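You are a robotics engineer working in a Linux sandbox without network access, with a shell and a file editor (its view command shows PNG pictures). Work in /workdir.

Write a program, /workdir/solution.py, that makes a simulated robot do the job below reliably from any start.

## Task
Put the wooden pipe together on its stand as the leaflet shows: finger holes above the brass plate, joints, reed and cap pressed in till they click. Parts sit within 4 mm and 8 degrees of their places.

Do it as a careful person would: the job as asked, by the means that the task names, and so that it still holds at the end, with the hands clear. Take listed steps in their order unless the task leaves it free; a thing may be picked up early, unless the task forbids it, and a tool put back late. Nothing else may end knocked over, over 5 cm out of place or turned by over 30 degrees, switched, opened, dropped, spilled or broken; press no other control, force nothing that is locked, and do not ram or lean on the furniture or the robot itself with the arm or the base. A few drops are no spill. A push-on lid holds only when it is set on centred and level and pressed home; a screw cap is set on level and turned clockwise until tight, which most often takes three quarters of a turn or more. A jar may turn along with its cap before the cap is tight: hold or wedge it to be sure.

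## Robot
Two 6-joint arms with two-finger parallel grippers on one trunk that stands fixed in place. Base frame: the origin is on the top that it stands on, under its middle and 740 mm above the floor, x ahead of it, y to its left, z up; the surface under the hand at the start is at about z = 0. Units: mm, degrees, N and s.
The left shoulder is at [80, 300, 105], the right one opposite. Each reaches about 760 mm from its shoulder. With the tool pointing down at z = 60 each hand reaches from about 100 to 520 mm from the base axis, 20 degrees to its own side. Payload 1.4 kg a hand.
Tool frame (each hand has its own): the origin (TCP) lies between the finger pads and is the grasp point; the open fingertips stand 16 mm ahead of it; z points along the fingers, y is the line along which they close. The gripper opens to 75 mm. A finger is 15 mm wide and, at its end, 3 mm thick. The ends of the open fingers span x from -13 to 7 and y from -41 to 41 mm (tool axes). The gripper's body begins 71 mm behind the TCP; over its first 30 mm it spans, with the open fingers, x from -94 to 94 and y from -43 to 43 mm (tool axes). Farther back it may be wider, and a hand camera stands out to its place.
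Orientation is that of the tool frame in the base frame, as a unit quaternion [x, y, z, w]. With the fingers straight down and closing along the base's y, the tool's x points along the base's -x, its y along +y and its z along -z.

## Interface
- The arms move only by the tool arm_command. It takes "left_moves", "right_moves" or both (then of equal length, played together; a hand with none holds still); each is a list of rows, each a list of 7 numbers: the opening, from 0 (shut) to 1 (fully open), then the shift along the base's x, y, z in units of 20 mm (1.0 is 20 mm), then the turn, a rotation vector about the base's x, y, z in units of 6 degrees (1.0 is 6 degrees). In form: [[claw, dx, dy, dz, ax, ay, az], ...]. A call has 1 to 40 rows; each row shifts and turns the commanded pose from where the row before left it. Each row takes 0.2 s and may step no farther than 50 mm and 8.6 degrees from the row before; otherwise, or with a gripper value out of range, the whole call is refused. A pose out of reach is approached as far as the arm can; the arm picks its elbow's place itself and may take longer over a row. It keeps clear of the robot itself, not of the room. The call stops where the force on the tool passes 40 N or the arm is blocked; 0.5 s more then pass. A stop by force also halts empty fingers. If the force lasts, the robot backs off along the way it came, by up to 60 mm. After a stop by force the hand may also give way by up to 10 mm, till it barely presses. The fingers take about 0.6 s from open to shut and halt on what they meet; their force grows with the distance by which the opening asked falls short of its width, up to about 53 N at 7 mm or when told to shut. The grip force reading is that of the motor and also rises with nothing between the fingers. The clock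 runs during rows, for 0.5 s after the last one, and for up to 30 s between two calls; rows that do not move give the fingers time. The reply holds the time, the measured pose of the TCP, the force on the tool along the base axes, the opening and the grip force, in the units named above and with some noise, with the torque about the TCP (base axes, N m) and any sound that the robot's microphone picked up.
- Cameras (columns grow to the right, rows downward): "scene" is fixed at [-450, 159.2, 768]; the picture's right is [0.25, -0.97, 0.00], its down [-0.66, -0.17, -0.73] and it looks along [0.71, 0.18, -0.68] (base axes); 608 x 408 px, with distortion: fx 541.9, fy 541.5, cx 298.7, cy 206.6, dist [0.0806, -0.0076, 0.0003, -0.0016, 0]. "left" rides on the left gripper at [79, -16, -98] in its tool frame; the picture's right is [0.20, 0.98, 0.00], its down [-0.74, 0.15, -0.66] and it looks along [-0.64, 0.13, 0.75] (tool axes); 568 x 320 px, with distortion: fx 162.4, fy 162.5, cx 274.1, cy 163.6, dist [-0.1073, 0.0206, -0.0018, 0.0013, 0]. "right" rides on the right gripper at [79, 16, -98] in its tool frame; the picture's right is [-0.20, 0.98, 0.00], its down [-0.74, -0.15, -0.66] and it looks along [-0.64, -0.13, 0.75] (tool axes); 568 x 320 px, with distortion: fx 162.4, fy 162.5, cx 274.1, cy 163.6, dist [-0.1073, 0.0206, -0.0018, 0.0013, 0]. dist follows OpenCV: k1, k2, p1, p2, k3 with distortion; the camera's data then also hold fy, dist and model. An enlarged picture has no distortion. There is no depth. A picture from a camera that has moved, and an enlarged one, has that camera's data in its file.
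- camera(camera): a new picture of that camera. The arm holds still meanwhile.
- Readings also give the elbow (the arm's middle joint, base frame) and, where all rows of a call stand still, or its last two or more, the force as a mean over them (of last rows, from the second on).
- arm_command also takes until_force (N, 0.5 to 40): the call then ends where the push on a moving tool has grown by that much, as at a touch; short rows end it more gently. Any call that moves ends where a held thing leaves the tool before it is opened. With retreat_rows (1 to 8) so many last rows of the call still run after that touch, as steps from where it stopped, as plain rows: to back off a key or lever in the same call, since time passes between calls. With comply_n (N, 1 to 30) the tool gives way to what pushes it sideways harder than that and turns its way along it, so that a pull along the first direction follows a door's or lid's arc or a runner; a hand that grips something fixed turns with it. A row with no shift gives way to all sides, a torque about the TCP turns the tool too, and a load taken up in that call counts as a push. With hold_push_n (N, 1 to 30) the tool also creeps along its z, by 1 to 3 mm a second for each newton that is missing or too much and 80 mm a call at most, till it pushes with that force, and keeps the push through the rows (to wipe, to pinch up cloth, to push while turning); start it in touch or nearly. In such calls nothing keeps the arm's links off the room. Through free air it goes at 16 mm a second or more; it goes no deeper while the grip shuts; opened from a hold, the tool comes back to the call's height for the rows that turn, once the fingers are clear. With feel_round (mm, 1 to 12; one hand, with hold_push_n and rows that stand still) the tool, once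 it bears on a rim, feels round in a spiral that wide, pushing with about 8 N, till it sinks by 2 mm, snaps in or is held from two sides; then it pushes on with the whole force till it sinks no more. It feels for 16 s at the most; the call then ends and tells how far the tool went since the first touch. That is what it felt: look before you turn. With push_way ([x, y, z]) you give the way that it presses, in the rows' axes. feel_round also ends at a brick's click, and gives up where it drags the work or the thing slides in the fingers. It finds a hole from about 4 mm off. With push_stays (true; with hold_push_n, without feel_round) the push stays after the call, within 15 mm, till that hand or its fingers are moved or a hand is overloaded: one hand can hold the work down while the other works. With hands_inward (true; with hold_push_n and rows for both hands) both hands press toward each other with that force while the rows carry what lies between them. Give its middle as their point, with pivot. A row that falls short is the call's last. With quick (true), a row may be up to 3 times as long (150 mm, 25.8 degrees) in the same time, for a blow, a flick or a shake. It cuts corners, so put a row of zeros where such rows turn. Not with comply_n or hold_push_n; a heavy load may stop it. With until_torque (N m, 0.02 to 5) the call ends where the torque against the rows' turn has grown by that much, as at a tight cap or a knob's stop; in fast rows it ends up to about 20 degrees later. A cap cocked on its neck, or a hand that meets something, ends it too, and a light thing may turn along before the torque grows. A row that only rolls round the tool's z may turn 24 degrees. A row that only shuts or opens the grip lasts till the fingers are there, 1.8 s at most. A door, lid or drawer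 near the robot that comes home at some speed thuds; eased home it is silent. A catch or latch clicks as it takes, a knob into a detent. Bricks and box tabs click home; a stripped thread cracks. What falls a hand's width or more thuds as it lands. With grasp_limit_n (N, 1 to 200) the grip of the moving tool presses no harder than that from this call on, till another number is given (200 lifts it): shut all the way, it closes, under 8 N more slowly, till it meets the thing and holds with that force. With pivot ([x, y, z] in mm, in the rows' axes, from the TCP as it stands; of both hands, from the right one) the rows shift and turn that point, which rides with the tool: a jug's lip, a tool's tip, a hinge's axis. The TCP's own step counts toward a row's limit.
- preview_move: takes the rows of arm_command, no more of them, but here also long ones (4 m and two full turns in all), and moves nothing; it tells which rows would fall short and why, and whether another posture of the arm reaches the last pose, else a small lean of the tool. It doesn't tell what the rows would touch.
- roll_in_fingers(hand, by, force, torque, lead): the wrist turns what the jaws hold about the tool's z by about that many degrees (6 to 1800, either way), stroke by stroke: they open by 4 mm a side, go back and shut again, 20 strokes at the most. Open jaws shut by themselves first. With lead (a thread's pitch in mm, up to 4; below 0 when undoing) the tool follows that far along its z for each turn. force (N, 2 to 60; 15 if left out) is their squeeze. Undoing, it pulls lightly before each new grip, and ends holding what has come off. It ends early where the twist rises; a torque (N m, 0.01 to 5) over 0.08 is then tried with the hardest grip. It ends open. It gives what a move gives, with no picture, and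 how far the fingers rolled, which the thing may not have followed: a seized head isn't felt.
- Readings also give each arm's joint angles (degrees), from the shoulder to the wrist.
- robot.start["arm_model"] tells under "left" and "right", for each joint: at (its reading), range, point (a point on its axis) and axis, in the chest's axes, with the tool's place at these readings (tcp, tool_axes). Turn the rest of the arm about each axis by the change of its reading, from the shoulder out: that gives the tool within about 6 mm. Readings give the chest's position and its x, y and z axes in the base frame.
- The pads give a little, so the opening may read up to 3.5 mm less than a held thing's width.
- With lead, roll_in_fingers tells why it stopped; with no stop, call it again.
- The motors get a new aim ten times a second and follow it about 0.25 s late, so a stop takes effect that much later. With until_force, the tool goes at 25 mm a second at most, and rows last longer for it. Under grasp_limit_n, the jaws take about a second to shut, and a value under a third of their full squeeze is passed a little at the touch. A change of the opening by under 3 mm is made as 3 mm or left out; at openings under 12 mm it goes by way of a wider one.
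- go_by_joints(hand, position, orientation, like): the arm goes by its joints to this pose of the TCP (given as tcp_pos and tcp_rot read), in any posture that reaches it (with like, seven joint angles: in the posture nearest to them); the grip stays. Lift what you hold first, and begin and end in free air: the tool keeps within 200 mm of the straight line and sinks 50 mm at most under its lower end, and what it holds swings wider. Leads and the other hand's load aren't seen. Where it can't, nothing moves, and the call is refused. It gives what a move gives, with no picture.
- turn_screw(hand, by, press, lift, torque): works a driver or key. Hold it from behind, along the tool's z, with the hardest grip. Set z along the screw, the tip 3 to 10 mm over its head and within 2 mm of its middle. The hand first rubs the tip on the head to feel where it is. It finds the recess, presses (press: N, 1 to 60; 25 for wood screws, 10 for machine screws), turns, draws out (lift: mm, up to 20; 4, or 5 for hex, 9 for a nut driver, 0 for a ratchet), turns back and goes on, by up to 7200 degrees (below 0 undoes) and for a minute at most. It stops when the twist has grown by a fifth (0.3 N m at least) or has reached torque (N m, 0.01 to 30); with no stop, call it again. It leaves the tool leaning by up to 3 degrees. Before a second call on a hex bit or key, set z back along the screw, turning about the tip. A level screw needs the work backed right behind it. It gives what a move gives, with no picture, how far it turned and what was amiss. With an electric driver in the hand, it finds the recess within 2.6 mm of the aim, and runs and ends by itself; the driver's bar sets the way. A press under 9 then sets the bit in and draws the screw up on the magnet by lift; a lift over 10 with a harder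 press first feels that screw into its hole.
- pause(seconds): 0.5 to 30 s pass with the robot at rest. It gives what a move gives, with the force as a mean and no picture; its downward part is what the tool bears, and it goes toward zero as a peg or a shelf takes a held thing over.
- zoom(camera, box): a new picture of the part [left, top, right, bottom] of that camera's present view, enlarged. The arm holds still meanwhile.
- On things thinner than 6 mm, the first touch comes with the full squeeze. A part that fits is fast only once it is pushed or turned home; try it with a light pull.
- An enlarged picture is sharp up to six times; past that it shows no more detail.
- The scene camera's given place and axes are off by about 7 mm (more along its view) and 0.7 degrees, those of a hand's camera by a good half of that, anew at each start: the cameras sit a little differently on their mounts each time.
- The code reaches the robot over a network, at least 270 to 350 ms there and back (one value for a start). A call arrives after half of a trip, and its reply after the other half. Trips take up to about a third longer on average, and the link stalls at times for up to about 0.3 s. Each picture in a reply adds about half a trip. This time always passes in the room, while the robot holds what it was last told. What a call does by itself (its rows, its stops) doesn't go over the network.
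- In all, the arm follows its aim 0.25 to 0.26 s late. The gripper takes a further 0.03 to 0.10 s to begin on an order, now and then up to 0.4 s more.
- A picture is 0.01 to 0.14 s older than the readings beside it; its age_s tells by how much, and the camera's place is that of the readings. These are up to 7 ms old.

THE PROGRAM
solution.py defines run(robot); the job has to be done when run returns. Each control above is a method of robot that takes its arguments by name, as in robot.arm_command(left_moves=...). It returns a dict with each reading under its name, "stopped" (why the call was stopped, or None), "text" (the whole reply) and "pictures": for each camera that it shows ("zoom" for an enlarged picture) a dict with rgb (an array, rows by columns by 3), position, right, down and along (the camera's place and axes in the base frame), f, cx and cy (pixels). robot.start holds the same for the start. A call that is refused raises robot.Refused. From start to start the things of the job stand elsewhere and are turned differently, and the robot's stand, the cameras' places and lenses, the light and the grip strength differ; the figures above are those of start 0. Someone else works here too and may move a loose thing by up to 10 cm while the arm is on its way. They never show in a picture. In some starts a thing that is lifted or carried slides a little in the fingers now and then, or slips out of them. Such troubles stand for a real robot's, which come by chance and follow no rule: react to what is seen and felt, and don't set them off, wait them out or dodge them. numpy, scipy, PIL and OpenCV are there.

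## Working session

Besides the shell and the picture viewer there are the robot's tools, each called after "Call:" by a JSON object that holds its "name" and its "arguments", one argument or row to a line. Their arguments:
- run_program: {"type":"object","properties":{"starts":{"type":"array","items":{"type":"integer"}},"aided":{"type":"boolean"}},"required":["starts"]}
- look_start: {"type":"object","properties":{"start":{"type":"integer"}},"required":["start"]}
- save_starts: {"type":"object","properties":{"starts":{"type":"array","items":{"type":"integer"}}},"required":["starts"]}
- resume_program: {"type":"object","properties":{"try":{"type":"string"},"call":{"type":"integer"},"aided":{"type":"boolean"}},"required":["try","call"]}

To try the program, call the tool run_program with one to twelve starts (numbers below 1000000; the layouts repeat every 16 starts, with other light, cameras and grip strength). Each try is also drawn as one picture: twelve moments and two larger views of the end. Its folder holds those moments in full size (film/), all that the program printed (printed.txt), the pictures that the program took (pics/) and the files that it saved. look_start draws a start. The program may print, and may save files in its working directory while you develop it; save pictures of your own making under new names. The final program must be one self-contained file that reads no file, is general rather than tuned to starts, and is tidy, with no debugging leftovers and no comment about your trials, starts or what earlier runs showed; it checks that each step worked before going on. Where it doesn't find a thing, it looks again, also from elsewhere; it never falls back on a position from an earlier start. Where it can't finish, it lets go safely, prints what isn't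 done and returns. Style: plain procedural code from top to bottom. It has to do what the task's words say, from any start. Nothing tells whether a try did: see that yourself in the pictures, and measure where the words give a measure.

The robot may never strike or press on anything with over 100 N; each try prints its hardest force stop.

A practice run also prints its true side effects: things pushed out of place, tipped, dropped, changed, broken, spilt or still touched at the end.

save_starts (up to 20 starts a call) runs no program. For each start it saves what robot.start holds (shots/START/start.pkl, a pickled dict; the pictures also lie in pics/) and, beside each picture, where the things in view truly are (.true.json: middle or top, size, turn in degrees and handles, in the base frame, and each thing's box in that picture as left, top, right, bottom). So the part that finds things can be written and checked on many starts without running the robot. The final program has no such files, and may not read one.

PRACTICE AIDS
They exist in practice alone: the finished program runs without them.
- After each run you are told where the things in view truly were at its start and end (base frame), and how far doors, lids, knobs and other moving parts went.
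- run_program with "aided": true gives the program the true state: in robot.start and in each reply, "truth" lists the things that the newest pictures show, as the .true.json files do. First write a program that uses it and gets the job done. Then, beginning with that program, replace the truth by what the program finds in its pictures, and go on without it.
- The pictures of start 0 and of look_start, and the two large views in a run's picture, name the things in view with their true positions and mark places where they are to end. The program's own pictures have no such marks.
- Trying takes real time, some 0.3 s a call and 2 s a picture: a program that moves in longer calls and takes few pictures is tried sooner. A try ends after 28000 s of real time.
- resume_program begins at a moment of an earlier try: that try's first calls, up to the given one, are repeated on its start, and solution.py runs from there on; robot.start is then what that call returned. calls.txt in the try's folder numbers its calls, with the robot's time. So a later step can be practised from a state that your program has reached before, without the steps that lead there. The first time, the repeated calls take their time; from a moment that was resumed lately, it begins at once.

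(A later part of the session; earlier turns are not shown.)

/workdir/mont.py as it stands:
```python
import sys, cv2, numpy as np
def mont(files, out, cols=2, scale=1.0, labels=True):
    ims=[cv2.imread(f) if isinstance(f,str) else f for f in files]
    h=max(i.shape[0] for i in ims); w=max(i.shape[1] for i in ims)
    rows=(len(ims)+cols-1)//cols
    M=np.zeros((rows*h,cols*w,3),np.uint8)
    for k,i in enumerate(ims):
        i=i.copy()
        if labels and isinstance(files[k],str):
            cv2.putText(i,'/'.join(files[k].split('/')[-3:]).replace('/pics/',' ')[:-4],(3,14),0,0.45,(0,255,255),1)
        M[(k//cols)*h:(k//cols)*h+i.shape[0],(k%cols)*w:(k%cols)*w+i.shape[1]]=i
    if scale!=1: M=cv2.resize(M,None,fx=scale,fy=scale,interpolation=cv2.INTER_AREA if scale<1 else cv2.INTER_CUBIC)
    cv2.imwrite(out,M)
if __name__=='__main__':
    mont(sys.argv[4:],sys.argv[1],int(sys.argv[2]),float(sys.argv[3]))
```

```bash
cd /workdir; cat runs/*3_start0/printed.txt; ls runs/*3_start0/pics
```

```text
zero t 0.9 [399.8, 297.5, 118.5] [0.0, 1.0, -0.002, 0.003] F [-0.7, -0.4, 0.6] [0.3, 24.7, 0.0, 75.8, 79.1, 89.8, 0.4] None [] real 2.1
t: 0.9
left_tcp_pos: [399.8, 297.5, 118.5]
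left_tcp_rot: [0.0, 1.0, -0.002, 0.003]
left_ft_force: [-0.7, -0.4, 0.6]
left_mean force: [-0.35, -0.07, -0.12]
left_moment: [0.01, 0.0, -0.01]
left_width: 74.9
left_grasp_force: 0.1
left_joint angles: [0.3, 24.7, 0.0, 75.8, 79.1, 89.8, 0.4]
left_elbow: [190.1, 298.9, 345.0]
right_tcp_pos: [299.6, -242.8, 130.8]
right_tcp_rot: [-0.002, 1.0, 0.0, -0.002]
right_ft_force: [0.8, 0.3, 1.3]
right_mean force: [0.15, 0.23, -0.13]
right_moment: [-0.02, -0.01, 0.0]
right_width: 74.9
right_grasp_force: 0.0
right_joint angles: [11.4, 3.8, 0.0, 99.4, 76.9, 90.0, 11.2]
right_elbow: [97.0, -293.0, 367.9]
left joints allow a turn about the tool's z of: [120.0, -120.0]
chest position: [0.2, 0.0, 104.9]
chest axes: [[1.0, 0.0, 0.0], [0.0, 1.0, 0.0], [0.0, 0.0, 1.0]]
dict_keys(['stopped', 'text', 't', 'left_tcp_pos', 'left_tcp_rot', 'left_ft_force', 'left_mean force', 'left_moment', 'left_width', 'left_grasp_force', 'left_joint angles', 'left_elbow', 'right_tcp_pos', 'right_tcp_rot', 'right_ft_force', 'right_mean force', 'right_moment', 'right_width', 'right_grasp_force', 'right_joint angles', 'right_elbow', "left joints allow a turn about the tool's z of", 'chest position', 'chest axes', 'pictures'])
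zero t 2.0 [399.8, 297.5, 118.5] [0.0, 1.0, -0.002, 0.003] F [-1.1, -0.1, -0.4] [0.3, 24.7, 0.0, 75.8, 79.1, 89.8, 0.4] None [] real 3.8
up40 t 3.2 [404.4, 296.7, 155.7] [0.0, 1.0, -0.002, 0.016] F [-2.5, 0.9, -1.0] [0.4, 25.7, 0.0, 65.7, 86.8, 89.8, 0.4] None [] real 6.0
pause t 5.1 [404.6, 296.7, 155.6] [0.0, 1.0, -0.002, 0.016] F [-1.2, 0.2, -0.3] [0.4, 25.7, 0.0, 65.7, 86.8, 89.8, 0.4] None [] real 9.1
t: 5.1
left_tcp_pos: [404.6, 296.7, 155.6]
left_tcp_rot: [0.0, 1.0, -0.002, 0.016]
left_ft_force: [-1.2, 0.2, -0.3]
left_mean force: [-1.88, -0.07, -1.31]
left_moment: [-0.01, -0.12, 0.03]
left_width: 74.9
left_grasp_force: 0.1
left_joint angles: [0.4, 25.7, 0.0, 65.7, 86.8, 89.8, 0.4]
left_elbow: [193.9, 299.2, 342.8]
right_tcp_pos: [299.6, -242.8, 130.8]
right_tcp_rot: [-0.002, 1.0, 0.0, -0.002]
right_ft_force: [-0.5, -0.2, -0.1]
right_mean force: [0.11, 0.07, 0.05]
right_moment: [0.02, 0.0, 0.03]
right_width: 74.9
right_grasp_force: 0.1
right_joint angles: [11.4, 3.8, 0.0, 99.4, 76.9, 90.0, 11.2]
right_elbow: [97.0, -293.0, 367.9]
chest position: [0.2, 0.0, 104.9]
chest axes: [[1.0, 0.0, 0.0], [0.0, 1.0, 0.0], [0.0, 0.0, 1.0]]
zero t 6.2 [404.6, 296.7, 155.6] [0.0, 1.0, -0.002, 0.016] F [-1.8, 0.2, -1.4] [0.4, 25.7, 0.0, 65.7, 86.8, 89.8, 0.4] None [] real 11.8
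x-1 t 7.3 [404.2, 296.9, 155.6] [0.0, 1.0, -0.002, 0.016] F [1.3, 0.5, 0.8] [0.4, 25.7, 0.0, 65.8, 86.8, 89.8, 0.4] None [] real 14.0
x-1 t 8.3 [402.0, 296.7, 155.1] [0.0, 1.0, -0.002, 0.013] F [1.8, -1.4, 0.3] [0.4, 25.3, 0.0, 66.3, 86.8, 89.8, 0.4] None [] real 16.3
x-1 t 9.4 [401.1, 296.5, 155.9] [0.0, 1.0, -0.002, 0.014] F [-1.2, -0.2, -0.2] [0.4, 25.1, 0.0, 66.5, 86.8, 89.8, 0.4] None [] real 18.2
x-1 t 10.4 [400.6, 297.4, 155.7] [-0.001, 1.0, -0.002, 0.013] F [1.6, -0.4, 0.2] [0.3, 25.0, 0.0, 66.6, 86.8, 89.8, 0.4] None [] real 20.0
x-1 t 11.5 [398.6, 297.5, 155.8] [-0.001, 1.0, -0.002, 0.011] F [1.4, -0.5, 0.9] [0.3, 24.7, 0.0, 67.1, 86.8, 89.8, 0.4] None [] real 22.9
x-1 t 12.6 [397.0, 297.3, 156.3] [-0.001, 1.0, -0.002, 0.011] F [4.2, 0.4, 1.9] [0.3, 24.3, 0.0, 67.5, 86.8, 89.8, 0.4] None [] real 24.7
y+1 t 13.6 [396.9, 298.1, 156.2] [-0.001, 1.0, -0.002, 0.01] F [-0.5, -0.5, -1.1] [0.2, 24.4, 0.0, 67.5, 86.9, 89.8, 0.3] None [] real 26.4
y+1 t 14.8 [396.2, 298.8, 156.1] [-0.001, 1.0, -0.002, 0.01] F [2.5, -0.6, 0.7] [0.1, 24.2, 0.0, 67.8, 86.8, 89.8, 0.3] None [] real 28.1
y+1 t 15.8 [396.1, 299.7, 155.9] [-0.002, 1.0, -0.002, 0.01] F [1.4, -0.7, 0.7] [-0.1, 24.2, 0.0, 67.8, 86.9, 89.8, 0.1] None [] real 29.7
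y+1 t 16.9 [396.0, 300.6, 156.1] [-0.002, 1.0, -0.002, 0.01] F [1.1, -0.7, 0.4] [-0.2, 24.2, 0.0, 67.8, 86.9, 89.8, 0.0] None [] real 32.0
y+1 t 18.0 [397.0, 301.9, 156.5] [-0.002, 1.0, -0.002, 0.011] F [-1.5, -0.4, -1.4] [-0.4, 24.3, 0.0, 67.5, 86.9, 89.8, -0.2] None [] real 33.8
y+1 t 19.1 [397.4, 302.8, 157.2] [-0.002, 1.0, -0.002, 0.013] F [-1.2, -0.1, -1.1] [-0.5, 24.3, 0.0, 67.4, 86.9, 89.8, -0.3] None [] real 35.5
{'stopped': None, 'text': 'left hand would fall short: row 1, 2, 3, 4 (row 1: joint 4 at its end (1 is at the shoulder); short by 41.0 mm and 0.0 degrees; no clear posture reaches the last pose from here)', 'left hand would fall short': 'row 1, 2, 3, 4 (row 1: joint 4 at its end (1 is at the shoulder); short by 41.0 mm and 0.0 degrees; no clear posture reaches the last pose from here)', 'pictures': {}}
{'stopped': None, 'text': 'every row is in reach', 'every row is in reach': '', 'pictures': {}}
gbj t 21.1 [299.7, 299.7, 159.8] [-0.001, 1.0, 0.001, 0.0] F [2.6, 0.0, 2.3] [0.1, 2.9, 0.0, 93.7, 83.4, 90.1, 0.2] None [] real 39.7
t: 21.1
left_tcp_pos: [299.7, 299.7, 159.8]
left_tcp_rot: [-0.001, 1.0, 0.001, 0.0]
left_ft_force: [2.6, 0.0, 2.3]
left_moment: [-0.02, 0.02, -0.07]
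left_width: 74.9
left_grasp_force: 0.0
left_joint angles: [0.1, 2.9, 0.0, 93.7, 83.4, 90.1, 0.2]
left_elbow: [92.9, 300.1, 369.0]
right_tcp_pos: [299.6, -242.7, 130.8]
right_tcp_rot: [-0.002, 1.0, 0.0, -0.002]
right_ft_force: [0.8, -1.1, 0.0]
right_moment: [0.0, -0.01, 0.03]
right_width: 74.9
right_grasp_force: 0.0
right_joint angles: [11.4, 3.8, 0.0, 99.4, 76.9, 90.0, 11.2]
right_elbow: [97.0, -293.0, 367.9]
chest position: [0.2, 0.0, 104.9]
chest axes: [[1.0, 0.0, 0.0], [0.0, 1.0, 0.0], [0.0, 0.0, 1.0]]
gbj t 22.1 [300.1, 300.0, 160.1] [-0.001, 1.0, 0.001, 0.0] F [-1.9, -0.3, -0.3] [0.0, 3.0, 0.0, 93.5, 83.5, 90.1, 0.2] None [] real 42.3
gbj t 23.2 [305.1, 299.7, 160.2] [-0.001, 1.0, 0.001, 0.001] F [-3.2, 0.7, -1.0] [0.1, 4.1, 0.0, 92.4, 83.5, 90.1, 0.2] None [] real 44.6
cam t None None None F None None None ['left'] real 46.2
taken
{'position': array([226.4, 283. , 259. ]), 'right': array([-0.2048,  0.9788,  0.002 ]), 'down': array([0.7372, 0.1529, 0.6581]), 'along': array([ 0.6439,  0.1363, -0.7529]), 'f': 162.4, 'cx': 274.1, 'cy': 163.6, 'fy': 162.5, 'dist': array([-0.1073,  0.0206, -0.0018,  0.0013,  0.    ]), 'model': 'radial', 'age_s': 0.113}
zoom t None None None F None None None ['zoom'] real 47.8
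5.24 times; it has an f, cx and cy of its own
{'position': array([226.4, 283. , 259. ]), 'right': array([-0.2048,  0.9788,  0.002 ]), 'down': array([0.7371, 0.1529, 0.6582]), 'along': array([ 0.6439,  0.1363, -0.7528]), 'f': 851.4, 'cx': 252.5, 'cy': 232.0, 'age_s': 0.127} (319, 568, 3)
zoom t None None None F None None None ['zoom'] real 49.2
1.34 times; it has an f, cx and cy of its own
{'position': array([226.4, 283. , 259. ]), 'right': array([-0.2048,  0.9788,  0.002 ]), 'down': array([0.7371, 0.1529, 0.6582]), 'along': array([ 0.644 ,  0.1363, -0.7528]), 'f': 217.6, 'cx': 275.4, 'cy': 148.4, 'age_s': 0.129} (319, 568, 3)
zoom t None None None F None None None ['zoom'] real 50.8
2.68 times; it has an f, cx and cy of its own
{'position': array([226.4, 283. , 259. ]), 'right': array([-0.2048,  0.9789,  0.002 ]), 'down': array([0.7371, 0.1529, 0.6582]), 'along': array([ 0.644 ,  0.1363, -0.7528]), 'f': 434.7, 'cx': 862.8, 'cy': 501.4, 'age_s': 0.103} (319, 568, 3)
zoom t None None None F None None None ['zoom'] real 52.6
0.89 times; it has an f, cx and cy of its own
{'position': array([226.4, 283. , 259. ]), 'right': array([-0.2048,  0.9789,  0.002 ]), 'down': array([0.7371, 0.1529, 0.6583]), 'along': array([ 0.644 ,  0.1363, -0.7527]), 'f': 144.9, 'cx': 278.7, 'cy': 162.4, 'age_s': 0.125} (319, 568, 3)
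['Refused', 'start']
000_left.json
000_left.png
000_right.json
000_right.png
000_scene.json
000_scene.png
027_left.json
027_left.png
028_zoom.json
028_zoom.png
029_zoom.json
029_zoom.png
030_zoom.json
030_zoom.png
031_zoom.json
031_zoom.png
```

```bash
cd /workdir; cat > kin.py <<'EOF'
import numpy as np
from scipy.spatial.transform import Rotation as Rot
# joints (deg): yaw, shoulder, elbow, wrist pitch, wrist swing (0 = straight), roll
LOW=np.array([-145,-86,6,-85,-85,-115.]); HIGH=np.array([145,116,173,85,85,115.])
UPPER=264.0; FORE=np.hypot(245,60); BEND=np.degrees(np.arctan2(60,245)); LINK=73.7; HAND=166.8
def rx(a): c,s=np.cos(np.radians(a)),np.sin(np.radians(a)); return np.array([[1,0,0],[0,c,-s],[0,s,c]])
def ry(a): c,s=np.cos(np.radians(a)),np.sin(np.radians(a)); return np.array([[c,0,s],[0,1,0],[-s,0,c]])
def rz(a): c,s=np.cos(np.radians(a)),np.sin(np.radians(a)); return np.array([[c,-s,0],[s,c,0],[0,0,1]])
def pose(R,p):
    T=np.eye(4); T[:3,:3]=R; T[:3,3]=p; return T
def chain(q,side):
    R=rz(q[0]); sh=np.array([60,300*side,105.])+R@[20,0,0]
    R=R@ry(q[1]); el=sh+R@[0,0,UPPER]
    R=R@ry(q[2]); wr=el+R@[-60,0,245]
    R=R@ry(q[3]); sw=wr+R@[-0.7,0,LINK]
    R=R@rx(q[4])@rz(q[5])
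    return sh,el,wr,sw,pose(R,sw+R@[0,0,HAND])
def fk(q,side): return chain(q,side)[-1]
def ik(T,side):
    R=T[:3,:3]; sw=T[:3,3]-HAND*R[:,2]-[60,300*side,105]
    yaw=np.degrees(np.arctan2(sw[1],sw[0])); L=rz(-yaw)@R; z=L[:,2]
    pitch=np.degrees(np.arctan2(z[0],z[2]))%360; swing=-np.degrees(np.arcsin(np.clip(z[1],-1,1)))
    M=(ry(pitch)@rx(swing)).T@L; roll=np.degrees(np.arctan2(M[1,0],M[0,0]))
    w=np.array([np.hypot(sw[0],sw[1])-20,0,sw[2]])-ry(pitch)@[-0.7,0,LINK]
    c=(w@w-UPPER**2-FORE**2)/(2*UPPER*FORE)
    if abs(c)>1: return None
    e=np.arccos(c); s=np.degrees(np.arctan2(w[0],w[2])-np.arctan2(FORE*np.sin(e),UPPER+FORE*c)); e=np.degrees(e)+BEND
    return np.array([yaw,s,e,pitch-s-e,swing,roll])
def ok(q,m=0): return q is not None and np.all(q>LOW+m) and np.all(q<HIGH-m)
def from_read(a,side): return np.array([-side*a[0],a[1],a[3],a[4],-side*(a[5]-90),-side*a[6]])
def aim(az,tilt,flip=False):
    "tool leaning `tilt` from straight down toward azimuth az, fingers closing level"
    R=rz(az)@ry(180-tilt)
    return R@rz(180) if flip else R
if __name__=='__main__':
    import pickle
    for s in (0,1,3,14):
        d=pickle.load(open(f'shots/{s}/start.pkl','rb'))
        for h,side in (('left',1),('right',-1)):
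            q=from_read(d[h+'_joint angles'],side); T=fk(q,side)
            print(q,T[:3,3].round(1),d[h+'_tcp_pos'],Rot.from_matrix(T[:3,:3]).as_quat().round(3),d[h+'_tcp_rot'],ik(T,side).round(1))
    for tilt in (0,15,30,45,60,75,90):
        print('tilt',tilt)
        for z in (10,60,100,140,180,220,260,300,340):
            rs=[r for r in range(100,760,10) if ok(ik(pose(aim(0,tilt),[60+r,300,z]),1))]
            print('   z',z,(rs[0],rs[-1]) if rs else None, end='')
        print()
EOF
python3 kin.py
```

```text
[-0.3 24.7 75.8 79.1  0.2 -0.4] [444.5 297.4 118.7] [399.7, 297.7, 118.5] [-0.001  1.    -0.002  0.003] [-0.001, 1.0, -0.002, 0.003] [-0.3 24.7 75.8 79.1  0.2 -0.4]
[11.4  3.8 99.4 76.9  0.  11.2] [ 344.3 -242.7  130.4] [299.7, -242.7, 130.8] [-0.002  1.    -0.    -0.001] [-0.002, 1.0, 0.0, -0.001] [11.4  3.8 99.4 76.9 -0.  11.2]
[ 59.    1.2 101.8  76.7  -0.4  58.8] [203.1 540.4 131.8] [158.9, 539.6, 132.4] [-0.002  1.     0.004 -0.002] [-0.002, 1.0, 0.004, -0.002] [ 59.    1.2 101.8  76.7  -0.4  58.8]
[11.4  3.8 99.3 77.  -0.2 11.3] [ 344.2 -242.1  130.8] [299.1, -242.5, 131.0] [-0.001  1.     0.002 -0.001] [-0.001, 1.0, 0.001, -0.002] [11.4  3.8 99.3 77.  -0.2 11.3]
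[-11.4   3.8  99.3  76.6   0.3 -11.2] [345.8 241.5 130.8] [301.1, 241.6, 131.1] [ 0.002  1.    -0.003  0.002] [0.002, 1.0, -0.003, 0.003] [-11.4   3.8  99.3  76.6   0.3 -11.2]
[-59.    1.2 102.   76.5   0.5 -58.9] [ 202.8 -540.5  130.9] [158.6, -539.7, 131.2] [ 0.001  1.    -0.004 -0.002] [0.001, 1.0, -0.004, -0.003] [-59.    1.2 102.   76.5   0.5 -58.9]
[-11.4   4.   95.2  81.    0.1 -11.3] [343.9 242.4 147.9] [299.1, 242.6, 148.2] [ 0.001  1.    -0.001 -0.002] [0.002, 1.0, -0.001, -0.003] [-11.4   4.   95.2  81.    0.1 -11.3]
[ 0.2 24.9 72.7 82.1 -0.2  0.4] [ 443.9 -298.1  131. ] [399.0, -297.9, 130.9] [0.002 1.    0.002 0.003] [0.001, 1.0, 0.002, 0.002] [ 0.2 24.9 72.7 82.1 -0.2  0.4]
tilt 0
   z 10 (100, 510)   z 60 (100, 480)   z 100 (100, 440)   z 140 (160, 380)   z 180 None   z 220 None   z 260 None   z 300 None   z 340 None
tilt 15
   z 10 (100, 580)   z 60 (100, 560)   z 100 (100, 540)   z 140 (110, 510)   z 180 (150, 470)   z 220 (220, 410)   z 260 None   z 300 None   z 340 None
tilt 30
   z 10 (120, 640)   z 60 (100, 630)   z 100 (100, 610)   z 140 (100, 590)   z 180 (110, 570)   z 220 (140, 540)   z 260 (180, 500)   z 300 (240, 430)   z 340 None
tilt 45
   z 10 (250, 700)   z 60 (160, 690)   z 100 (140, 670)   z 140 (120, 660)   z 180 (120, 640)   z 220 (120, 620)   z 260 (120, 590)   z 300 (140, 550)   z 340 (170, 510)
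tilt 60
   z 10 (320, 740)   z 60 (290, 730)   z 100 (200, 730)   z 140 (180, 720)   z 180 (150, 700)   z 220 (150, 680)   z 260 (150, 660)   z 300 (150, 630)   z 340 (150, 600)
tilt 75
   z 10 (420, 750)   z 60 (350, 750)   z 100 (330, 750)   z 140 (230, 750)   z 180 (220, 750)   z 220 (190, 730)   z 260 (170, 720)   z 300 (170, 700)   z 340 (170, 670)
tilt 90
   z 10 (570, 750)   z 60 (530, 750)   z 100 (470, 750)   z 140 (350, 750)   z 180 (320, 750)   z 220 (240, 750)   z 260 (210, 750)   z 300 (180, 730)   z 340 (170, 720)
```

```bash
cd /workdir; sed -i 's/sw+R@\[0,0,HAND\]/sw+R@[CRANK,0,HAND]/; s/sw=T\[:3,3\]-HAND\*R\[:,2\]/sw=T[:3,3]-R@[CRANK,0,HAND]/; s/HAND=166.8/HAND=166.6; CRANK=44.5/' kin.py; python3 kin.py
cat > dev.py <<'EOF'
"development helpers: logging wrapper round the robot and simple moves"
import numpy as np, pickle, time, cv2
from kin import *
class Log:
    def __init__(s,robot):
        s.r=robot; s.start=robot.start; s.Refused=robot.Refused; s.items=[('start',{},s.strip(robot.start),'')]; s.tag=''; s.n=0
    def strip(s,r):
        o={k:v for k,v in r.items() if k not in('pictures','text')}
        o['pictures']={k:{**{a:b for a,b in p.items() if a!='rgb'},'jpg':cv2.imencode('.jpg',p['rgb'][...,::-1],[1,97,cv2.IMWRITE_JPEG_SAMPLING_FACTOR,cv2.IMWRITE_JPEG_SAMPLING_FACTOR_444])[1]} for k,p in r.get('pictures',{}).items()}
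        o['text']=r.get('text')
        return o
    def __getattr__(s,name):
        def f(**k):
            r=getattr(s.r,name)(**k); s.items.append((name,k,s.strip(r),s.tag)); return r
        return f
    def save(s): pickle.dump(s.items,open('log.pkl','wb'))
def load(path):
    it=pickle.load(open(path+'/log.pkl','rb'))
    for n,k,r,t in it:
        for p in r['pictures'].values(): p['rgb']=cv2.imdecode(p['jpg'],1)[...,::-1].copy()
    return it
def rd(r,h): return pose(Rot.from_quat(r[h+'_tcp_rot']).as_matrix(),r[h+'_tcp_pos'])
def project(p,X):
    d=np.atleast_2d(X)-p['position']; z=d@p['along']; x=d@p['right']/z; y=d@p['down']/z
    if 'dist' in p:
        k1,k2,p1,p2,k3=p['dist']; r2=x*x+y*y; g=1+r2*(k1+r2*(k2+r2*k3))
        x,y=x*g+2*p1*x*y+p2*(r2+2*x*x),y*g+p1*(r2+2*y*y)+2*p2*x*y
    return np.c_[p['f']*x+p['cx'],p.get('fy',p['f'])*y+p['cy']]
class Arm:
    def __init__(s,robot,h):
        s.R=robot; s.h=h; s.side=1 if h=='left' else -1; s.last=robot.start; s.cmd=rd(s.last,h); s.claw=1
    def rows(s,Ts,**k):
        rows=[]
        for T in Ts:
            dp=T[:3,3]-s.cmd[:3,3]; dr=Rot.from_matrix(T[:3,:3]@s.cmd[:3,:3].T).as_rotvec(degrees=True)
            n=int(max(1,np.ceil(max(np.linalg.norm(dp)/k.get('step',45),np.linalg.norm(dr)/8))))
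            rows+=[[s.claw,*map(float,dp/n/20),*map(float,dr/n/6)]]*n; s.cmd=T.copy()
        k.pop('step',0)
        for i in range(0,len(rows),40):
            s.last=s.R.arm_command(**{s.h+'_moves':rows[i:i+40]},**k)
            if s.last['stopped']: print('STOP',s.last['stopped']); break
        return s.last
    def joints(s,T):
        a=ik(s.cmd,s.side); b=ik(T,s.side); n=int(np.abs(b-a).max()/6)+1
        return s.rows([fk(a+(b-a)*(i+1)/n,s.side) for i in range(n)])
    def err(s):
        T=rd(s.last,s.h); return (T[:3,3]-s.cmd[:3,3]).round(1), Rot.from_matrix(T[:3,:3]@s.cmd[:3,:3].T).as_rotvec(degrees=True).round(1)
EOF
```

```text
[-0.3 24.7 75.8 79.1  0.2 -0.4] [400.  297.3 118.6] [399.7, 297.7, 118.5] [-0.001  1.    -0.002  0.003] [-0.001, 1.0, -0.002, 0.003] [-0.3 24.7 75.8 79.1  0.2 -0.4]
[11.4  3.8 99.4 76.9  0.  11.2] [ 299.8 -242.8  130.7] [299.7, -242.7, 130.8] [-0.002  1.    -0.    -0.001] [-0.002, 1.0, 0.0, -0.001] [11.4  3.8 99.4 76.9 -0.  11.2]
[ 59.    1.2 101.8  76.7  -0.4  58.8] [158.6 540.2 132.1] [158.9, 539.6, 132.4] [-0.002  1.     0.004 -0.002] [-0.002, 1.0, 0.004, -0.002] [ 59.    1.2 101.8  76.7  -0.4  58.8]
[11.4  3.8 99.3 77.  -0.2 11.3] [ 299.7 -242.2  131.1] [299.1, -242.5, 131.0] [-0.001  1.     0.002 -0.001] [-0.001, 1.0, 0.001, -0.002] [11.4  3.8 99.3 77.  -0.2 11.3]
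[-11.4   3.8  99.3  76.6   0.3 -11.2] [301.3 241.6 130.9] [301.1, 241.6, 131.1] [ 0.002  1.    -0.003  0.002] [0.002, 1.0, -0.003, 0.003] [-11.4   3.8  99.3  76.6   0.3 -11.2]
[-59.    1.2 102.   76.5   0.5 -58.9] [ 158.3 -540.4  131.3] [158.6, -539.7, 131.2] [ 0.001  1.    -0.004 -0.002] [0.001, 1.0, -0.004, -0.003] [-59.    1.2 102.   76.5   0.5 -58.9]
[-11.4   4.   95.2  81.    0.1 -11.3] [299.4 242.5 148.3] [299.1, 242.6, 148.2] [ 0.001  1.    -0.001 -0.002] [0.002, 1.0, -0.001, -0.003] [-11.4   4.   95.2  81.    0.1 -11.3]
[ 0.2 24.9 72.7 82.1 -0.2  0.4] [ 399.4 -297.9  131. ] [399.0, -297.9, 130.9] [0.002 1.    0.002 0.003] [0.001, 1.0, 0.002, 0.002] [ 0.2 24.9 72.7 82.1 -0.2  0.4]
tilt 0
   z 10 (100, 460)   z 60 (100, 430)   z 100 (100, 400)   z 140 (110, 340)   z 180 None   z 220 None   z 260 None   z 300 None   z 340 None
tilt 15
   z 10 (100, 530)   z 60 (100, 510)   z 100 (100, 490)   z 140 (100, 460)   z 180 (130, 420)   z 220 (210, 330)   z 260 None   z 300 None   z 340 None
tilt 30
   z 10 (100, 600)   z 60 (100, 580)   z 100 (100, 560)   z 140 (100, 540)   z 180 (100, 510)   z 220 (120, 480)   z 260 (170, 430)   z 300 None   z 340 None
tilt 45
   z 10 (140, 660)   z 60 (110, 650)   z 100 (100, 630)   z 140 (100, 610)   z 180 (100, 590)   z 220 (100, 560)   z 260 (100, 530)   z 300 (130, 490)   z 340 (190, 430)
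tilt 60
   z 10 (280, 710)   z 60 (180, 700)   z 100 (160, 690)   z 140 (130, 680)   z 180 (130, 660)   z 220 (130, 640)   z 260 (130, 610)   z 300 (130, 580)   z 340 (130, 540)
tilt 75
   z 10 (340, 750)   z 60 (320, 750)   z 100 (220, 740)   z 140 (200, 730)   z 180 (180, 720)   z 220 (150, 700)   z 260 (150, 680)   z 300 (150, 660)   z 340 (150, 620)
tilt 90
   z 10 (530, 750)   z 60 (460, 750)   z 100 (350, 750)   z 140 (320, 750)   z 180 (230, 750)   z 220 (210, 750)   z 260 (180, 730)   z 300 (170, 710)   z 340 (170, 690)
```

```bash
cd /workdir; cat > solution.py <<'EOF'
import sys; sys.path.insert(0,'/workdir')
import numpy as np, time
from dev import *
def box(p,X,size):
    c=project(p,X)[0]; w=size*p['f']/((np.array(X)-p['position'])@p['along'])/2
    H,W=p['rgb'].shape[:2]; h=w*H/W
    if w>W/2: w,h=W/2,H/2
    c=np.clip(c,[w,h],[W-w,H-h])
    return [float(c[0]-w),float(c[1]-h),float(c[0]+w),float(c[1]+h)]
def run(robot):
    T0=time.time()
    R=Log(robot); tr={t['name']:t for t in robot.start['truth']}
    h='left' if tr['pipe stand']['centre'][1]>0 else 'right'
    A=Arm(R,h); s=A.side; sc=robot.start['pictures']['scene']
    A.joints(pose(aim(60*s,25),[230,520*s,200]))
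    print(A.err())
    for az,tilt,roll in ((60,25,0),(60,25,90),(60,25,-90),(60,80,0)):
        T=pose(aim(az*s,tilt)@rz(roll),[230,560*s,200]); A.joints(T); print(A.err())
        R.tag='gripper'; R.zoom(camera='scene',box=box(sc,T[:3,3]-70*T[:3,2],380))
        R.camera(camera=h)
    lf=tr.get('leaflet')
    for name in ('pipe stand','pipe bell','thick pipe joint','slim pipe joint','cane reed','reed cap','wide ferrule','narrow ferrule'):
        if name not in tr: continue
        c=np.array(tr[name]['centre']); az=np.degrees(np.arctan2(c[1]-300*s,c[0]-60)); r=np.hypot(c[1]-300*s,c[0]-60)
        for da,tilt in ((0,25),(35,35)):
            z=max(tr[name]['foot_top_z'][1]+35,100) if name!='cane reed' else 150
            T=pose(aim(az+da,tilt),[c[0],c[1],z]); U=pose(aim(az+da,tilt),[c[0],c[1],190])
            if not ok(ik(T,s)) or not ok(ik(U,s)): print('skip',name); continue
            if lf:
                n=rz(lf['yaw'])[:,1]
                if abs((c-lf['centre'])@n)<150: print('near leaflet',name); continue
            A.joints(U); A.rows([T]); print(name,A.err(),'%.0f'%(time.time()-T0))
            R.tag=name; p=R.camera(camera=h)['pictures'][h]
            R.zoom(camera=h,box=box(p,c,{'pipe stand':300,'thick pipe joint':220,'slim pipe joint':220,'pipe bell':170}.get(name,120)))
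            A.rows([U])
    R.save()
EOF
```

```text
(no output)
```

Call:
{"name": "run_program", "arguments": {
  "starts": [12,8,15,4],
  "aided": true
}}

```text
start 12: the program ran to its end; ended at 114 s after 88 calls; force stops 0; side effects: none; picture: runs/004_start12/film.png
truly, at the start (base frame, mm): pipe stand middle [302.0, 512.0, 34.0], turned 35.0 degrees; pipe bell middle [543.0, 454.0, 32.0], turned -10.0 degrees; wide ferrule middle [211.0, 362.0, 6.0], turned -91.0 degrees; narrow ferrule middle [218.0, 439.0, 6.0], turned -131.0 degrees; thick pipe joint middle [331.0, 294.0, 15.0], turned 117.0 degrees; slim pipe joint middle [202.0, 89.0, 61.0], turned -140.0 degrees; cane reed middle [186.0, 33.0, 33.0], turned -105.0 degrees; reed cap middle [64.0, 138.0, 12.0], turned -115.0 degrees; joint rack middle [202.0, 89.0, 12.0], turned -105.0 degrees
truly, at the end (base frame, mm): pipe stand middle [302.0, 512.0, 34.0], turned 35.0 degrees; pipe bell middle [543.0, 454.0, 32.0], turned -10.0 degrees; wide ferrule middle [211.0, 362.0, 6.0], turned -91.0 degrees; narrow ferrule middle [218.0, 439.0, 6.0], turned -131.0 degrees; thick pipe joint middle [331.0, 294.0, 15.0], turned 117.0 degrees; slim pipe joint middle [202.0, 89.0, 61.0], turned -140.0 degrees; cane reed middle [186.0, 33.0, 33.0], turned -105.0 degrees; reed cap middle [64.0, 138.0, 12.0], turned -115.0 degrees; joint rack middle [202.0, 89.0, 12.0], turned -105.0 degrees
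(array([ 0.1, -0.4, -1.2]), array([-0.3,  0.3, -0.2]))
(array([ 1.2, -0.4,  0.5]), array([-0. ,  0.2,  0.1]))
(array([-0.6, -0. , -0.5]), array([-0.1, -0.2, -0.1]))
(array([ 1. , -0.8,  0.2]), array([ 0.2,  0.2, -0.2]))
(array([-0.3, -1.1, -0.2]), array([ 0. , -0.2, -0.2]))
pipe stand (array([0.5, 4.3, 0.1]), array([ 0.2, -0.3,  0.2])) 69
pipe stand (array([-0.2,  1.5,  0.2]), array([-0. , -0.2, -0.2])) 84
skip pipe bell
pipe bell (array([ 2.3,  1.7, -0.1]), array([-0.1,  0.1,  0.1])) 103
thick pipe joint (array([1.3, 0.9, 0.4]), array([ 0.1, -0.1,  0.3])) 120
thick pipe joint (array([ 1.4,  2.9, -1.6]), array([-0. , -0.4, -0. ])) 135
slim pipe joint (array([0.2, 0. , 2.3]), array([0.3, 0. , 0.3])) 153
slim pipe joint (array([-0.6, -1.6,  0.9]), array([-0.3,  0. ,  0.1])) 167
cane reed (array([-1.7, -0.1,  1. ]), array([-0.2, -0. ,  0.1])) 180
cane reed (array([ 0. , -0.4, -2.5]), array([-0.2,  0.1,  0.1])) 193
reed cap (array([-2.7, -0.4, 11.2]), array([ 0. ,  0.1, -0. ])) 210
reed cap (array([ 2.2,  0.9, 13.2]), array([-0.2, -0.2,  0.1])) 225
wide ferrule (array([ 2.3,  1.2, 15.2]), array([ 0.1, -0.2, -0.3])) 245
wide ferrule (array([ 1.2,  0.6, 10.6]), array([-0.2, -0.1, -0. ])) 260
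narrow ferrule (array([ 2.4, -0.8, 12.8]), array([-0.1, -0.2, -0.1])) 275
narrow ferrule (array([-0.3,  0.2, 12.8]), array([ 0. , -0.1, -0.3])) 290

start 8: the program ran to its end; ended at 127 s after 93 calls; force stops 0; side effects: none; picture: runs/004_start8/film.png
truly, at the start (base frame, mm): pipe stand middle [299.0, -243.0, 34.0], turned 28.0 degrees; pipe bell middle [201.0, -113.0, 32.0], turned -172.0 degrees; wide ferrule middle [148.0, -184.0, 6.0], turned 116.0 degrees; narrow ferrule middle [355.0, -99.0, 6.0], turned -47.0 degrees; thick pipe joint middle [197.0, -354.0, 15.0], turned 101.0 degrees; slim pipe joint middle [379.0, -453.0, 61.0], turned -78.0 degrees; cane reed middle [422.0, -493.0, 33.0], turned -43.0 degrees; reed cap middle [313.0, -575.0, 12.0], turned 156.0 degrees; joint rack middle [379.0, -453.0, 12.0], turned -43.0 degrees; leaflet middle [560.0, -63.0, 133.0], turned -44.0 degrees
truly, at the end (base frame, mm): pipe stand middle [299.0, -243.0, 34.0], turned 28.0 degrees; pipe bell middle [201.0, -113.0, 32.0], turned -172.0 degrees; wide ferrule middle [148.0, -184.0, 6.0], turned 116.0 degrees; narrow ferrule middle [355.0, -99.0, 6.0], turned -47.0 degrees; thick pipe joint middle [197.0, -354.0, 15.0], turned 101.0 degrees; slim pipe joint middle [379.0, -453.0, 61.0], turned -78.0 degrees; cane reed middle [422.0, -493.0, 33.0], turned -43.0 degrees; reed cap middle [313.0, -575.0, 12.0], turned 156.0 degrees; leaflet middle [560.0, -63.0, 133.0], turned -44.0 degrees; joint rack middle [379.0, -453.0, 12.0], turned -43.0 degrees
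(array([-1.5,  0.2, -0.8]), array([0.5, 0.2, 0.2]))
(array([-1.4,  1.2, -0.4]), array([-0.1,  0.1, -0. ]))
(array([-0.8,  0.1,  0.3]), array([-0.1,  0.2,  0.4]))
(array([ 0.3,  0. , -0.5]), array([ 0.3, -0.3, -0.2]))
(array([-0.2, -0.2, -0.3]), array([0.2, 0.2, 0. ]))
pipe stand (array([-0.2,  0.9,  0. ]), array([-0. ,  0.1, -0. ])) 74
pipe stand (array([ 0.1, -1.2,  0.2]), array([ 0. ,  0.1, -0.3])) 91
pipe bell (array([ 0.4, -0.9,  0.8]), array([ 0.1, -0.1, -0.2])) 109
pipe bell (array([-0.6,  0.4,  0.1]), array([-0.1,  0.3, -0.5])) 125
thick pipe joint (array([-0.2, -0.2, 21.9]), array([ 0.1,  0.2, -0.1])) 150
thick pipe joint (array([ 0.1,  0.5, 23.4]), array([-0., -0., -0.])) 166
slim pipe joint (array([ 1.5,  0. , 22.7]), array([-0.1, -0.1,  0.2])) 181
slim pipe joint (array([ 0.6,  0.4, 22.4]), array([ 0.3,  0. , -0. ])) 196
cane reed (array([ 1.4, -0.3, 21.9]), array([ 0.2, -0.2,  0.1])) 210
cane reed (array([ 1.1,  0.5, 22.4]), array([ 0.2,  0.2, -0.3])) 223
reed cap (array([ 1.3,  0.9, 21.4]), array([-0.2, -0.3,  0.2])) 239
reed cap (array([ 0. ,  0.2, 21.9]), array([-0.1,  0.3,  0.1])) 253
wide ferrule (array([ 1.6, -0.6, 22.7]), array([ 0.2, -0.3, -0.4])) 271
wide ferrule (array([ 1. , -0.4, 22. ]), array([-0.2,  0.1, -0.4])) 286
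narrow ferrule (array([ 0.6,  0.7, 22.7]), array([ 0.2, -0.2, -0. ])) 302
narrow ferrule (array([ 0.3, -1.5, 20.6]), array([ 0.2, -0. , -0.4])) 317

start 15: the program ran to its end; ended at 117 s after 83 calls; force stops 0; side effects: none; picture: runs/004_start15/film.png
truly, at the start (base frame, mm): pipe stand middle [380.0, -294.0, 34.0], turned 4.0 degrees; pipe bell middle [273.0, -69.0, 32.0], turned -86.0 degrees; wide ferrule middle [191.0, -181.0, 6.0], turned -36.0 degrees; narrow ferrule middle [163.0, -245.0, 6.0], turned -36.0 degrees; thick pipe joint middle [402.0, -611.0, 15.0], turned 13.0 degrees; slim pipe joint middle [497.0, -447.0, 61.0], turned -99.0 degrees; cane reed middle [522.0, -500.0, 33.0], turned -64.0 degrees; reed cap middle [289.0, -491.0, 12.0], turned 64.0 degrees; joint rack middle [497.0, -447.0, 12.0], turned -64.0 degrees
truly, at the end (base frame, mm): pipe stand middle [380.0, -294.0, 34.0], turned 4.0 degrees; pipe bell middle [273.0, -69.0, 32.0], turned -86.0 degrees; wide ferrule middle [191.0, -181.0, 6.0], turned -36.0 degrees; narrow ferrule middle [163.0, -245.0, 6.0], turned -36.0 degrees; thick pipe joint middle [402.0, -611.0, 15.0], turned 13.0 degrees; slim pipe joint middle [497.0, -447.0, 61.0], turned -99.0 degrees; cane reed middle [522.0, -500.0, 33.0], turned -64.0 degrees; reed cap middle [289.0, -491.0, 12.0], turned 64.0 degrees
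(array([ 0.5,  0.2, -0.7]), array([0.2, 0.2, 0.3]))
(array([-0.9,  0.8, -0.3]), array([0.2, 0.1, 0.1]))
(array([ 0.3, -0.6,  0.1]), array([0. , 0.4, 0.1]))
(array([-0.4, -0.6, -0.5]), array([-0.1, -0.1,  0.1]))
(array([ 0. ,  0.3, -0.1]), array([-0.1,  0.3,  0.2]))
pipe stand (array([ 0.3, -0.4,  0.5]), array([-0.3, -0.3, -0.3])) 72
pipe stand (array([ 0.7, -0.3,  1.7]), array([-0.2, -0. , -0.3])) 89
pipe bell (array([ 1.4, -1. ,  1.7]), array([ 0.1, -0.1, -0.1])) 106
pipe bell (array([ 0.4, -3. ,  1.4]), array([-0. , -0.1, -0. ])) 123
thick pipe joint (array([-0.5,  0.8, -2. ]), array([-0.3, -0. ,  0.2])) 150
thick pipe joint (array([1. , 0.8, 1. ]), array([-0.2, -0.2,  0.1])) 166
slim pipe joint (array([-0.7,  1.3, -1.4]), array([-0. , -0.3,  0.3])) 181
slim pipe joint (array([ 0.1,  0.9, -0.8]), array([-0.1, -0.1, -0.3])) 194
skip cane reed
cane reed (array([ 1.9, -0.7,  4.6]), array([-0.6, -0.8,  0.1])) 208
reed cap (array([ 1.3,  0.6, -0.3]), array([-0.1,  0.1,  0.3])) 223
reed cap (array([-0.9, -1.3,  0.9]), array([-0.1,  0.1, -0. ])) 239
wide ferrule (array([0.8, 0.1, 0.3]), array([-0.1, -0. , -0. ])) 258
wide ferrule (array([ 1.9, -1.2, -1.2]), array([-0.1, -0.2, -0.2])) 273
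narrow ferrule (array([-0.3, -0.7, 30.5]), array([-0.3, -0.2,  0.1])) 287
skip narrow ferrule

start 4: the program ran to its end; ended at 122 s after 93 calls; force stops 0; side effects: none; picture: runs/004_start4/film.png
truly, at the start (base frame, mm): pipe stand middle [260.0, 452.0, 34.0], turned -48.0 degrees; pipe bell middle [394.0, 618.0, 32.0], turned -116.0 degrees; wide ferrule middle [495.0, 403.0, 6.0], turned 13.0 degrees; narrow ferrule middle [391.0, 466.0, 6.0], turned 112.0 degrees; thick pipe joint middle [302.0, 248.0, 15.0], turned 131.0 degrees; slim pipe joint middle [156.0, 201.0, 61.0], turned -134.0 degrees; cane reed middle [147.0, 144.0, 33.0], turned -99.0 degrees; reed cap middle [423.0, 351.0, 12.0], turned 85.0 degrees; joint rack middle [156.0, 201.0, 12.0], turned -99.0 degrees; leaflet middle [540.0, 73.0, 133.0], turned -125.0 degrees
truly, at the end (base frame, mm): pipe stand middle [260.0, 452.0, 34.0], turned -48.0 degrees; pipe bell middle [394.0, 618.0, 32.0], turned -116.0 degrees; wide ferrule middle [495.0, 403.0, 6.0], turned 13.0 degrees; narrow ferrule middle [391.0, 466.0, 6.0], turned 112.0 degrees; thick pipe joint middle [302.0, 248.0, 15.0], turned 131.0 degrees; slim pipe joint middle [156.0, 201.0, 61.0], turned -134.0 degrees; cane reed middle [147.0, 144.0, 33.0], turned -99.0 degrees; reed cap middle [423.0, 351.0, 12.0], turned 85.0 degrees; joint rack middle [156.0, 201.0, 12.0], turned -99.0 degrees; leaflet middle [540.0, 73.0, 133.0], turned -125.0 degrees
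(array([-1. ,  0.1, -0.3]), array([0. , 0.1, 0.1]))
(array([-0.7, -1.1, -0.8]), array([ 0.2, -0. ,  0.3]))
(array([ 1. , -0. , -0.2]), array([-0.2, -0.2,  0. ]))
(array([-0.6,  0. ,  0.3]), array([ 0.1,  0.3, -0.1]))
(array([ 0.6, -0.3, -1.3]), array([-0.3,  0.1,  0.2]))
pipe stand (array([ 2.5, -0.9,  2.3]), array([ 0.2, -0.3, -0.1])) 70
pipe stand (array([-0.4,  0.6,  0.8]), array([ 0. , -0.1,  0.1])) 86
pipe bell (array([-0.4, -1.3, -3.3]), array([ 0.2, -0.1,  0.1])) 105
pipe bell (array([-0.4,  1. , -1.1]), array([-0.1,  0.2, -0.1])) 120
thick pipe joint (array([0.9, 1.9, 0.9]), array([ 0.1, -0.5,  0.3])) 140
thick pipe joint (array([0.8, 0. , 0.8]), array([ 0.1, -0.1, -0. ])) 155
slim pipe joint (array([-0.6, -0.1,  0.4]), array([ 0.1, -0.2, -0. ])) 173
slim pipe joint (array([ 1. ,  1.3, -0.4]), array([ 0.2, -0.2, -0. ])) 187
cane reed (array([-0.1,  0. ,  1.4]), array([ 0. , -0.1,  0.1])) 200
cane reed (array([1.4, 0.5, 0.8]), array([-0. , -0.2,  0. ])) 214
reed cap (array([-1.7,  0.8,  0.5]), array([0. , 0.1, 0.2])) 231
reed cap (array([-0.7,  1. ,  1.2]), array([-0.1, -0.2, -0.1])) 246
wide ferrule (array([0.9, 0.3, 1. ]), array([0.3, 0.2, 0.2])) 261
wide ferrule (array([ 0.4,  0.1, -0.3]), array([ 0.1, -0.3, -0.2])) 273
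narrow ferrule (array([-1.6, -0.2,  0.2]), array([ 0.4, -0.2, -0. ])) 288
narrow ferrule (array([ 2.1, -1. ,  0.1]), array([-0. ,  0.1, -0.1])) 301
```

```bash
cd /workdir; ls runs runs/*_start12
```

```text
runs:
002_start0
003_start0
004_start12
004_start15
004_start4
004_start8

runs/004_start12:
calls.txt
film
film.png
log.pkl
pics
printed.txt
solution.py
```

```bash
cd /workdir; python3 - <<'EOF'
from dev import *
from mont import mont
for s in (12,8,15):
    it=load(f'runs/004_start{s}')
    base=set(it[1][2].keys())
    for i,(n,k,r,t) in enumerate(it):
        if n=='arm_command':
            ex={a:r[a] for a in r if a not in base}
            if ex: print(s,i,t,r[list(k)[0].replace('moves','tcp_pos')],ex)
it=load('runs/004_start12')
ims=[r['pictures']['zoom']['rgb'][...,::-1] for n,k,r,t in it if t=='gripper' and n=='zoom']
it=load('runs/004_start15')
ims+=[r['pictures']['zoom']['rgb'][...,::-1] for n,k,r,t in it if t=='gripper' and n=='zoom'][:2]
mont(ims,'tmp/a.png',3)
print(it[5][2].get('truth'))
EOF
```

```text
12 60 cane reed [61.3, 137.6, 111.2] {'left hand out of reach, approached as far as the arm can': "row 2 (row 2: the arm would meet the robot's body; short by 13.0 mm and 0.0 degrees)"}
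8 35 pipe bell [196.8, -354.2, 121.9] {'right hand out of reach, approached as far as the arm can': "row 3 (row 3: the arm would meet the robot's body; short by 22.0 mm and 0.0 degrees)"}
15 80 wide ferrule [162.7, -245.7, 130.5] {'right hand out of reach, approached as far as the arm can': "row 3 (row 3: the arm would meet the robot's body; short by 30.0 mm and 0.0 degrees)"}
[{'name': 'pipe stand', 'centre': [380.0, -294.0, 34.0], 'size': [120.0, 120.0, 68.0], 'yaw': 4.0, 'tilt': 0, 'foot_top_z': [0.0, 68.0]}, {'name': 'pipe bell', 'centre': [273.0, -69.0, 32.0], 'size': [70.0, 70.0, 64.0], 'yaw': -86.0, 'tilt': 0, 'foot_top_z': [0.0, 64.0]}, {'name': 'wide ferrule', 'centre': [191.0, -181.0, 6.0], 'size': [34.0, 34.0, 12.0], 'yaw': -36.0, 'tilt': 0, 'foot_top_z': [0.0, 12.0]}, {'name': 'narrow ferrule', 'centre': [163.0, -245.0, 6.0], 'size': [29.0, 29.0, 12.0], 'yaw': -36.0, 'tilt': 0, 'foot_top_z': [0.0, 12.0]}, {'name': 'thick pipe joint', 'centre': [402.0, -611.0, 15.0], 'size': [31.0, 31.0, 107.0], 'yaw': 13.0, 'tilt': 91, 'foot_top_z': [-8.0, 38.0]}, {'name': 'slim pipe joint', 'centre': [497.0, -447.0, 61.0], 'size': [26.0, 26.0, 107.0], 'yaw': -99.0, 'tilt': 0, 'foot_top_z': [7.0, 114.0]}, {'name': 'cane reed', 'centre': [522.0, -500.0, 33.0], 'size': [12.0, 10.0, 43.0], 'yaw': -64.0, 'tilt': 0, 'foot_top_z': [11.0, 54.0]}, {'name': 'reed cap', 'centre': [289.0, -491.0, 12.0], 'size': [24.0, 24.0, 53.0], 'yaw': 64.0, 'tilt': 90, 'foot_top_z': [0.0, 24.0]}, {'name': 'joint rack', 'centre': [497.0, -447.0, 12.0], 'size': [170.0, 56.0, 24.0], 'yaw': -64.0, 'tilt': 0, 'foot_top_z': [0.0, 24.0]}]
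```

View /workdir/tmp/a.png

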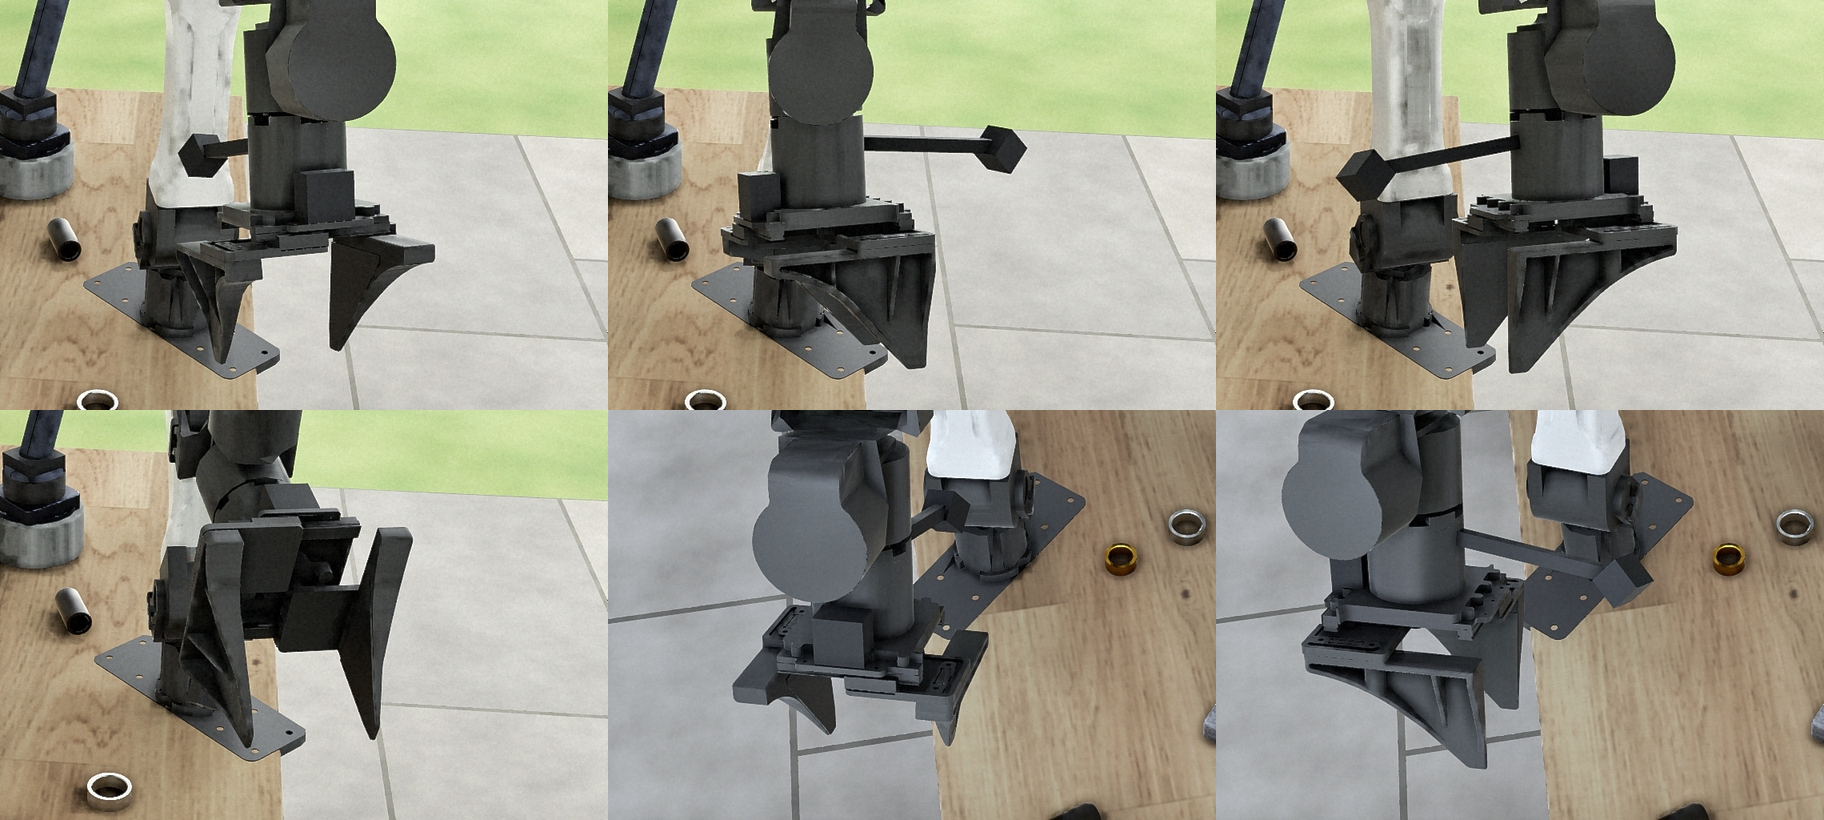

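```bash
cd /workdir; python3 - <<'EOF'
from dev import *
from mont import mont
its={s:load(f'runs/004_start{s}') for s in (12,8,15,4)}
def g(name,ss=(12,8,15,4)): return [r['pictures']['zoom']['rgb'][...,::-1] for s in ss for n,k,r,t in its[s] if t==name and n=='zoom']
mont(g('thick pipe joint')+g('slim pipe joint',(12,8)),'tmp/a.png',3)
mont(g('cane reed')[:3]+g('reed cap')[:3]+g('pipe bell')[:3]+g('wide ferrule')[:1]+g('narrow ferrule')[2:3]+g('pipe stand')[:1],'tmp/b.png',3)
EOF
```

```text
(no output)
```

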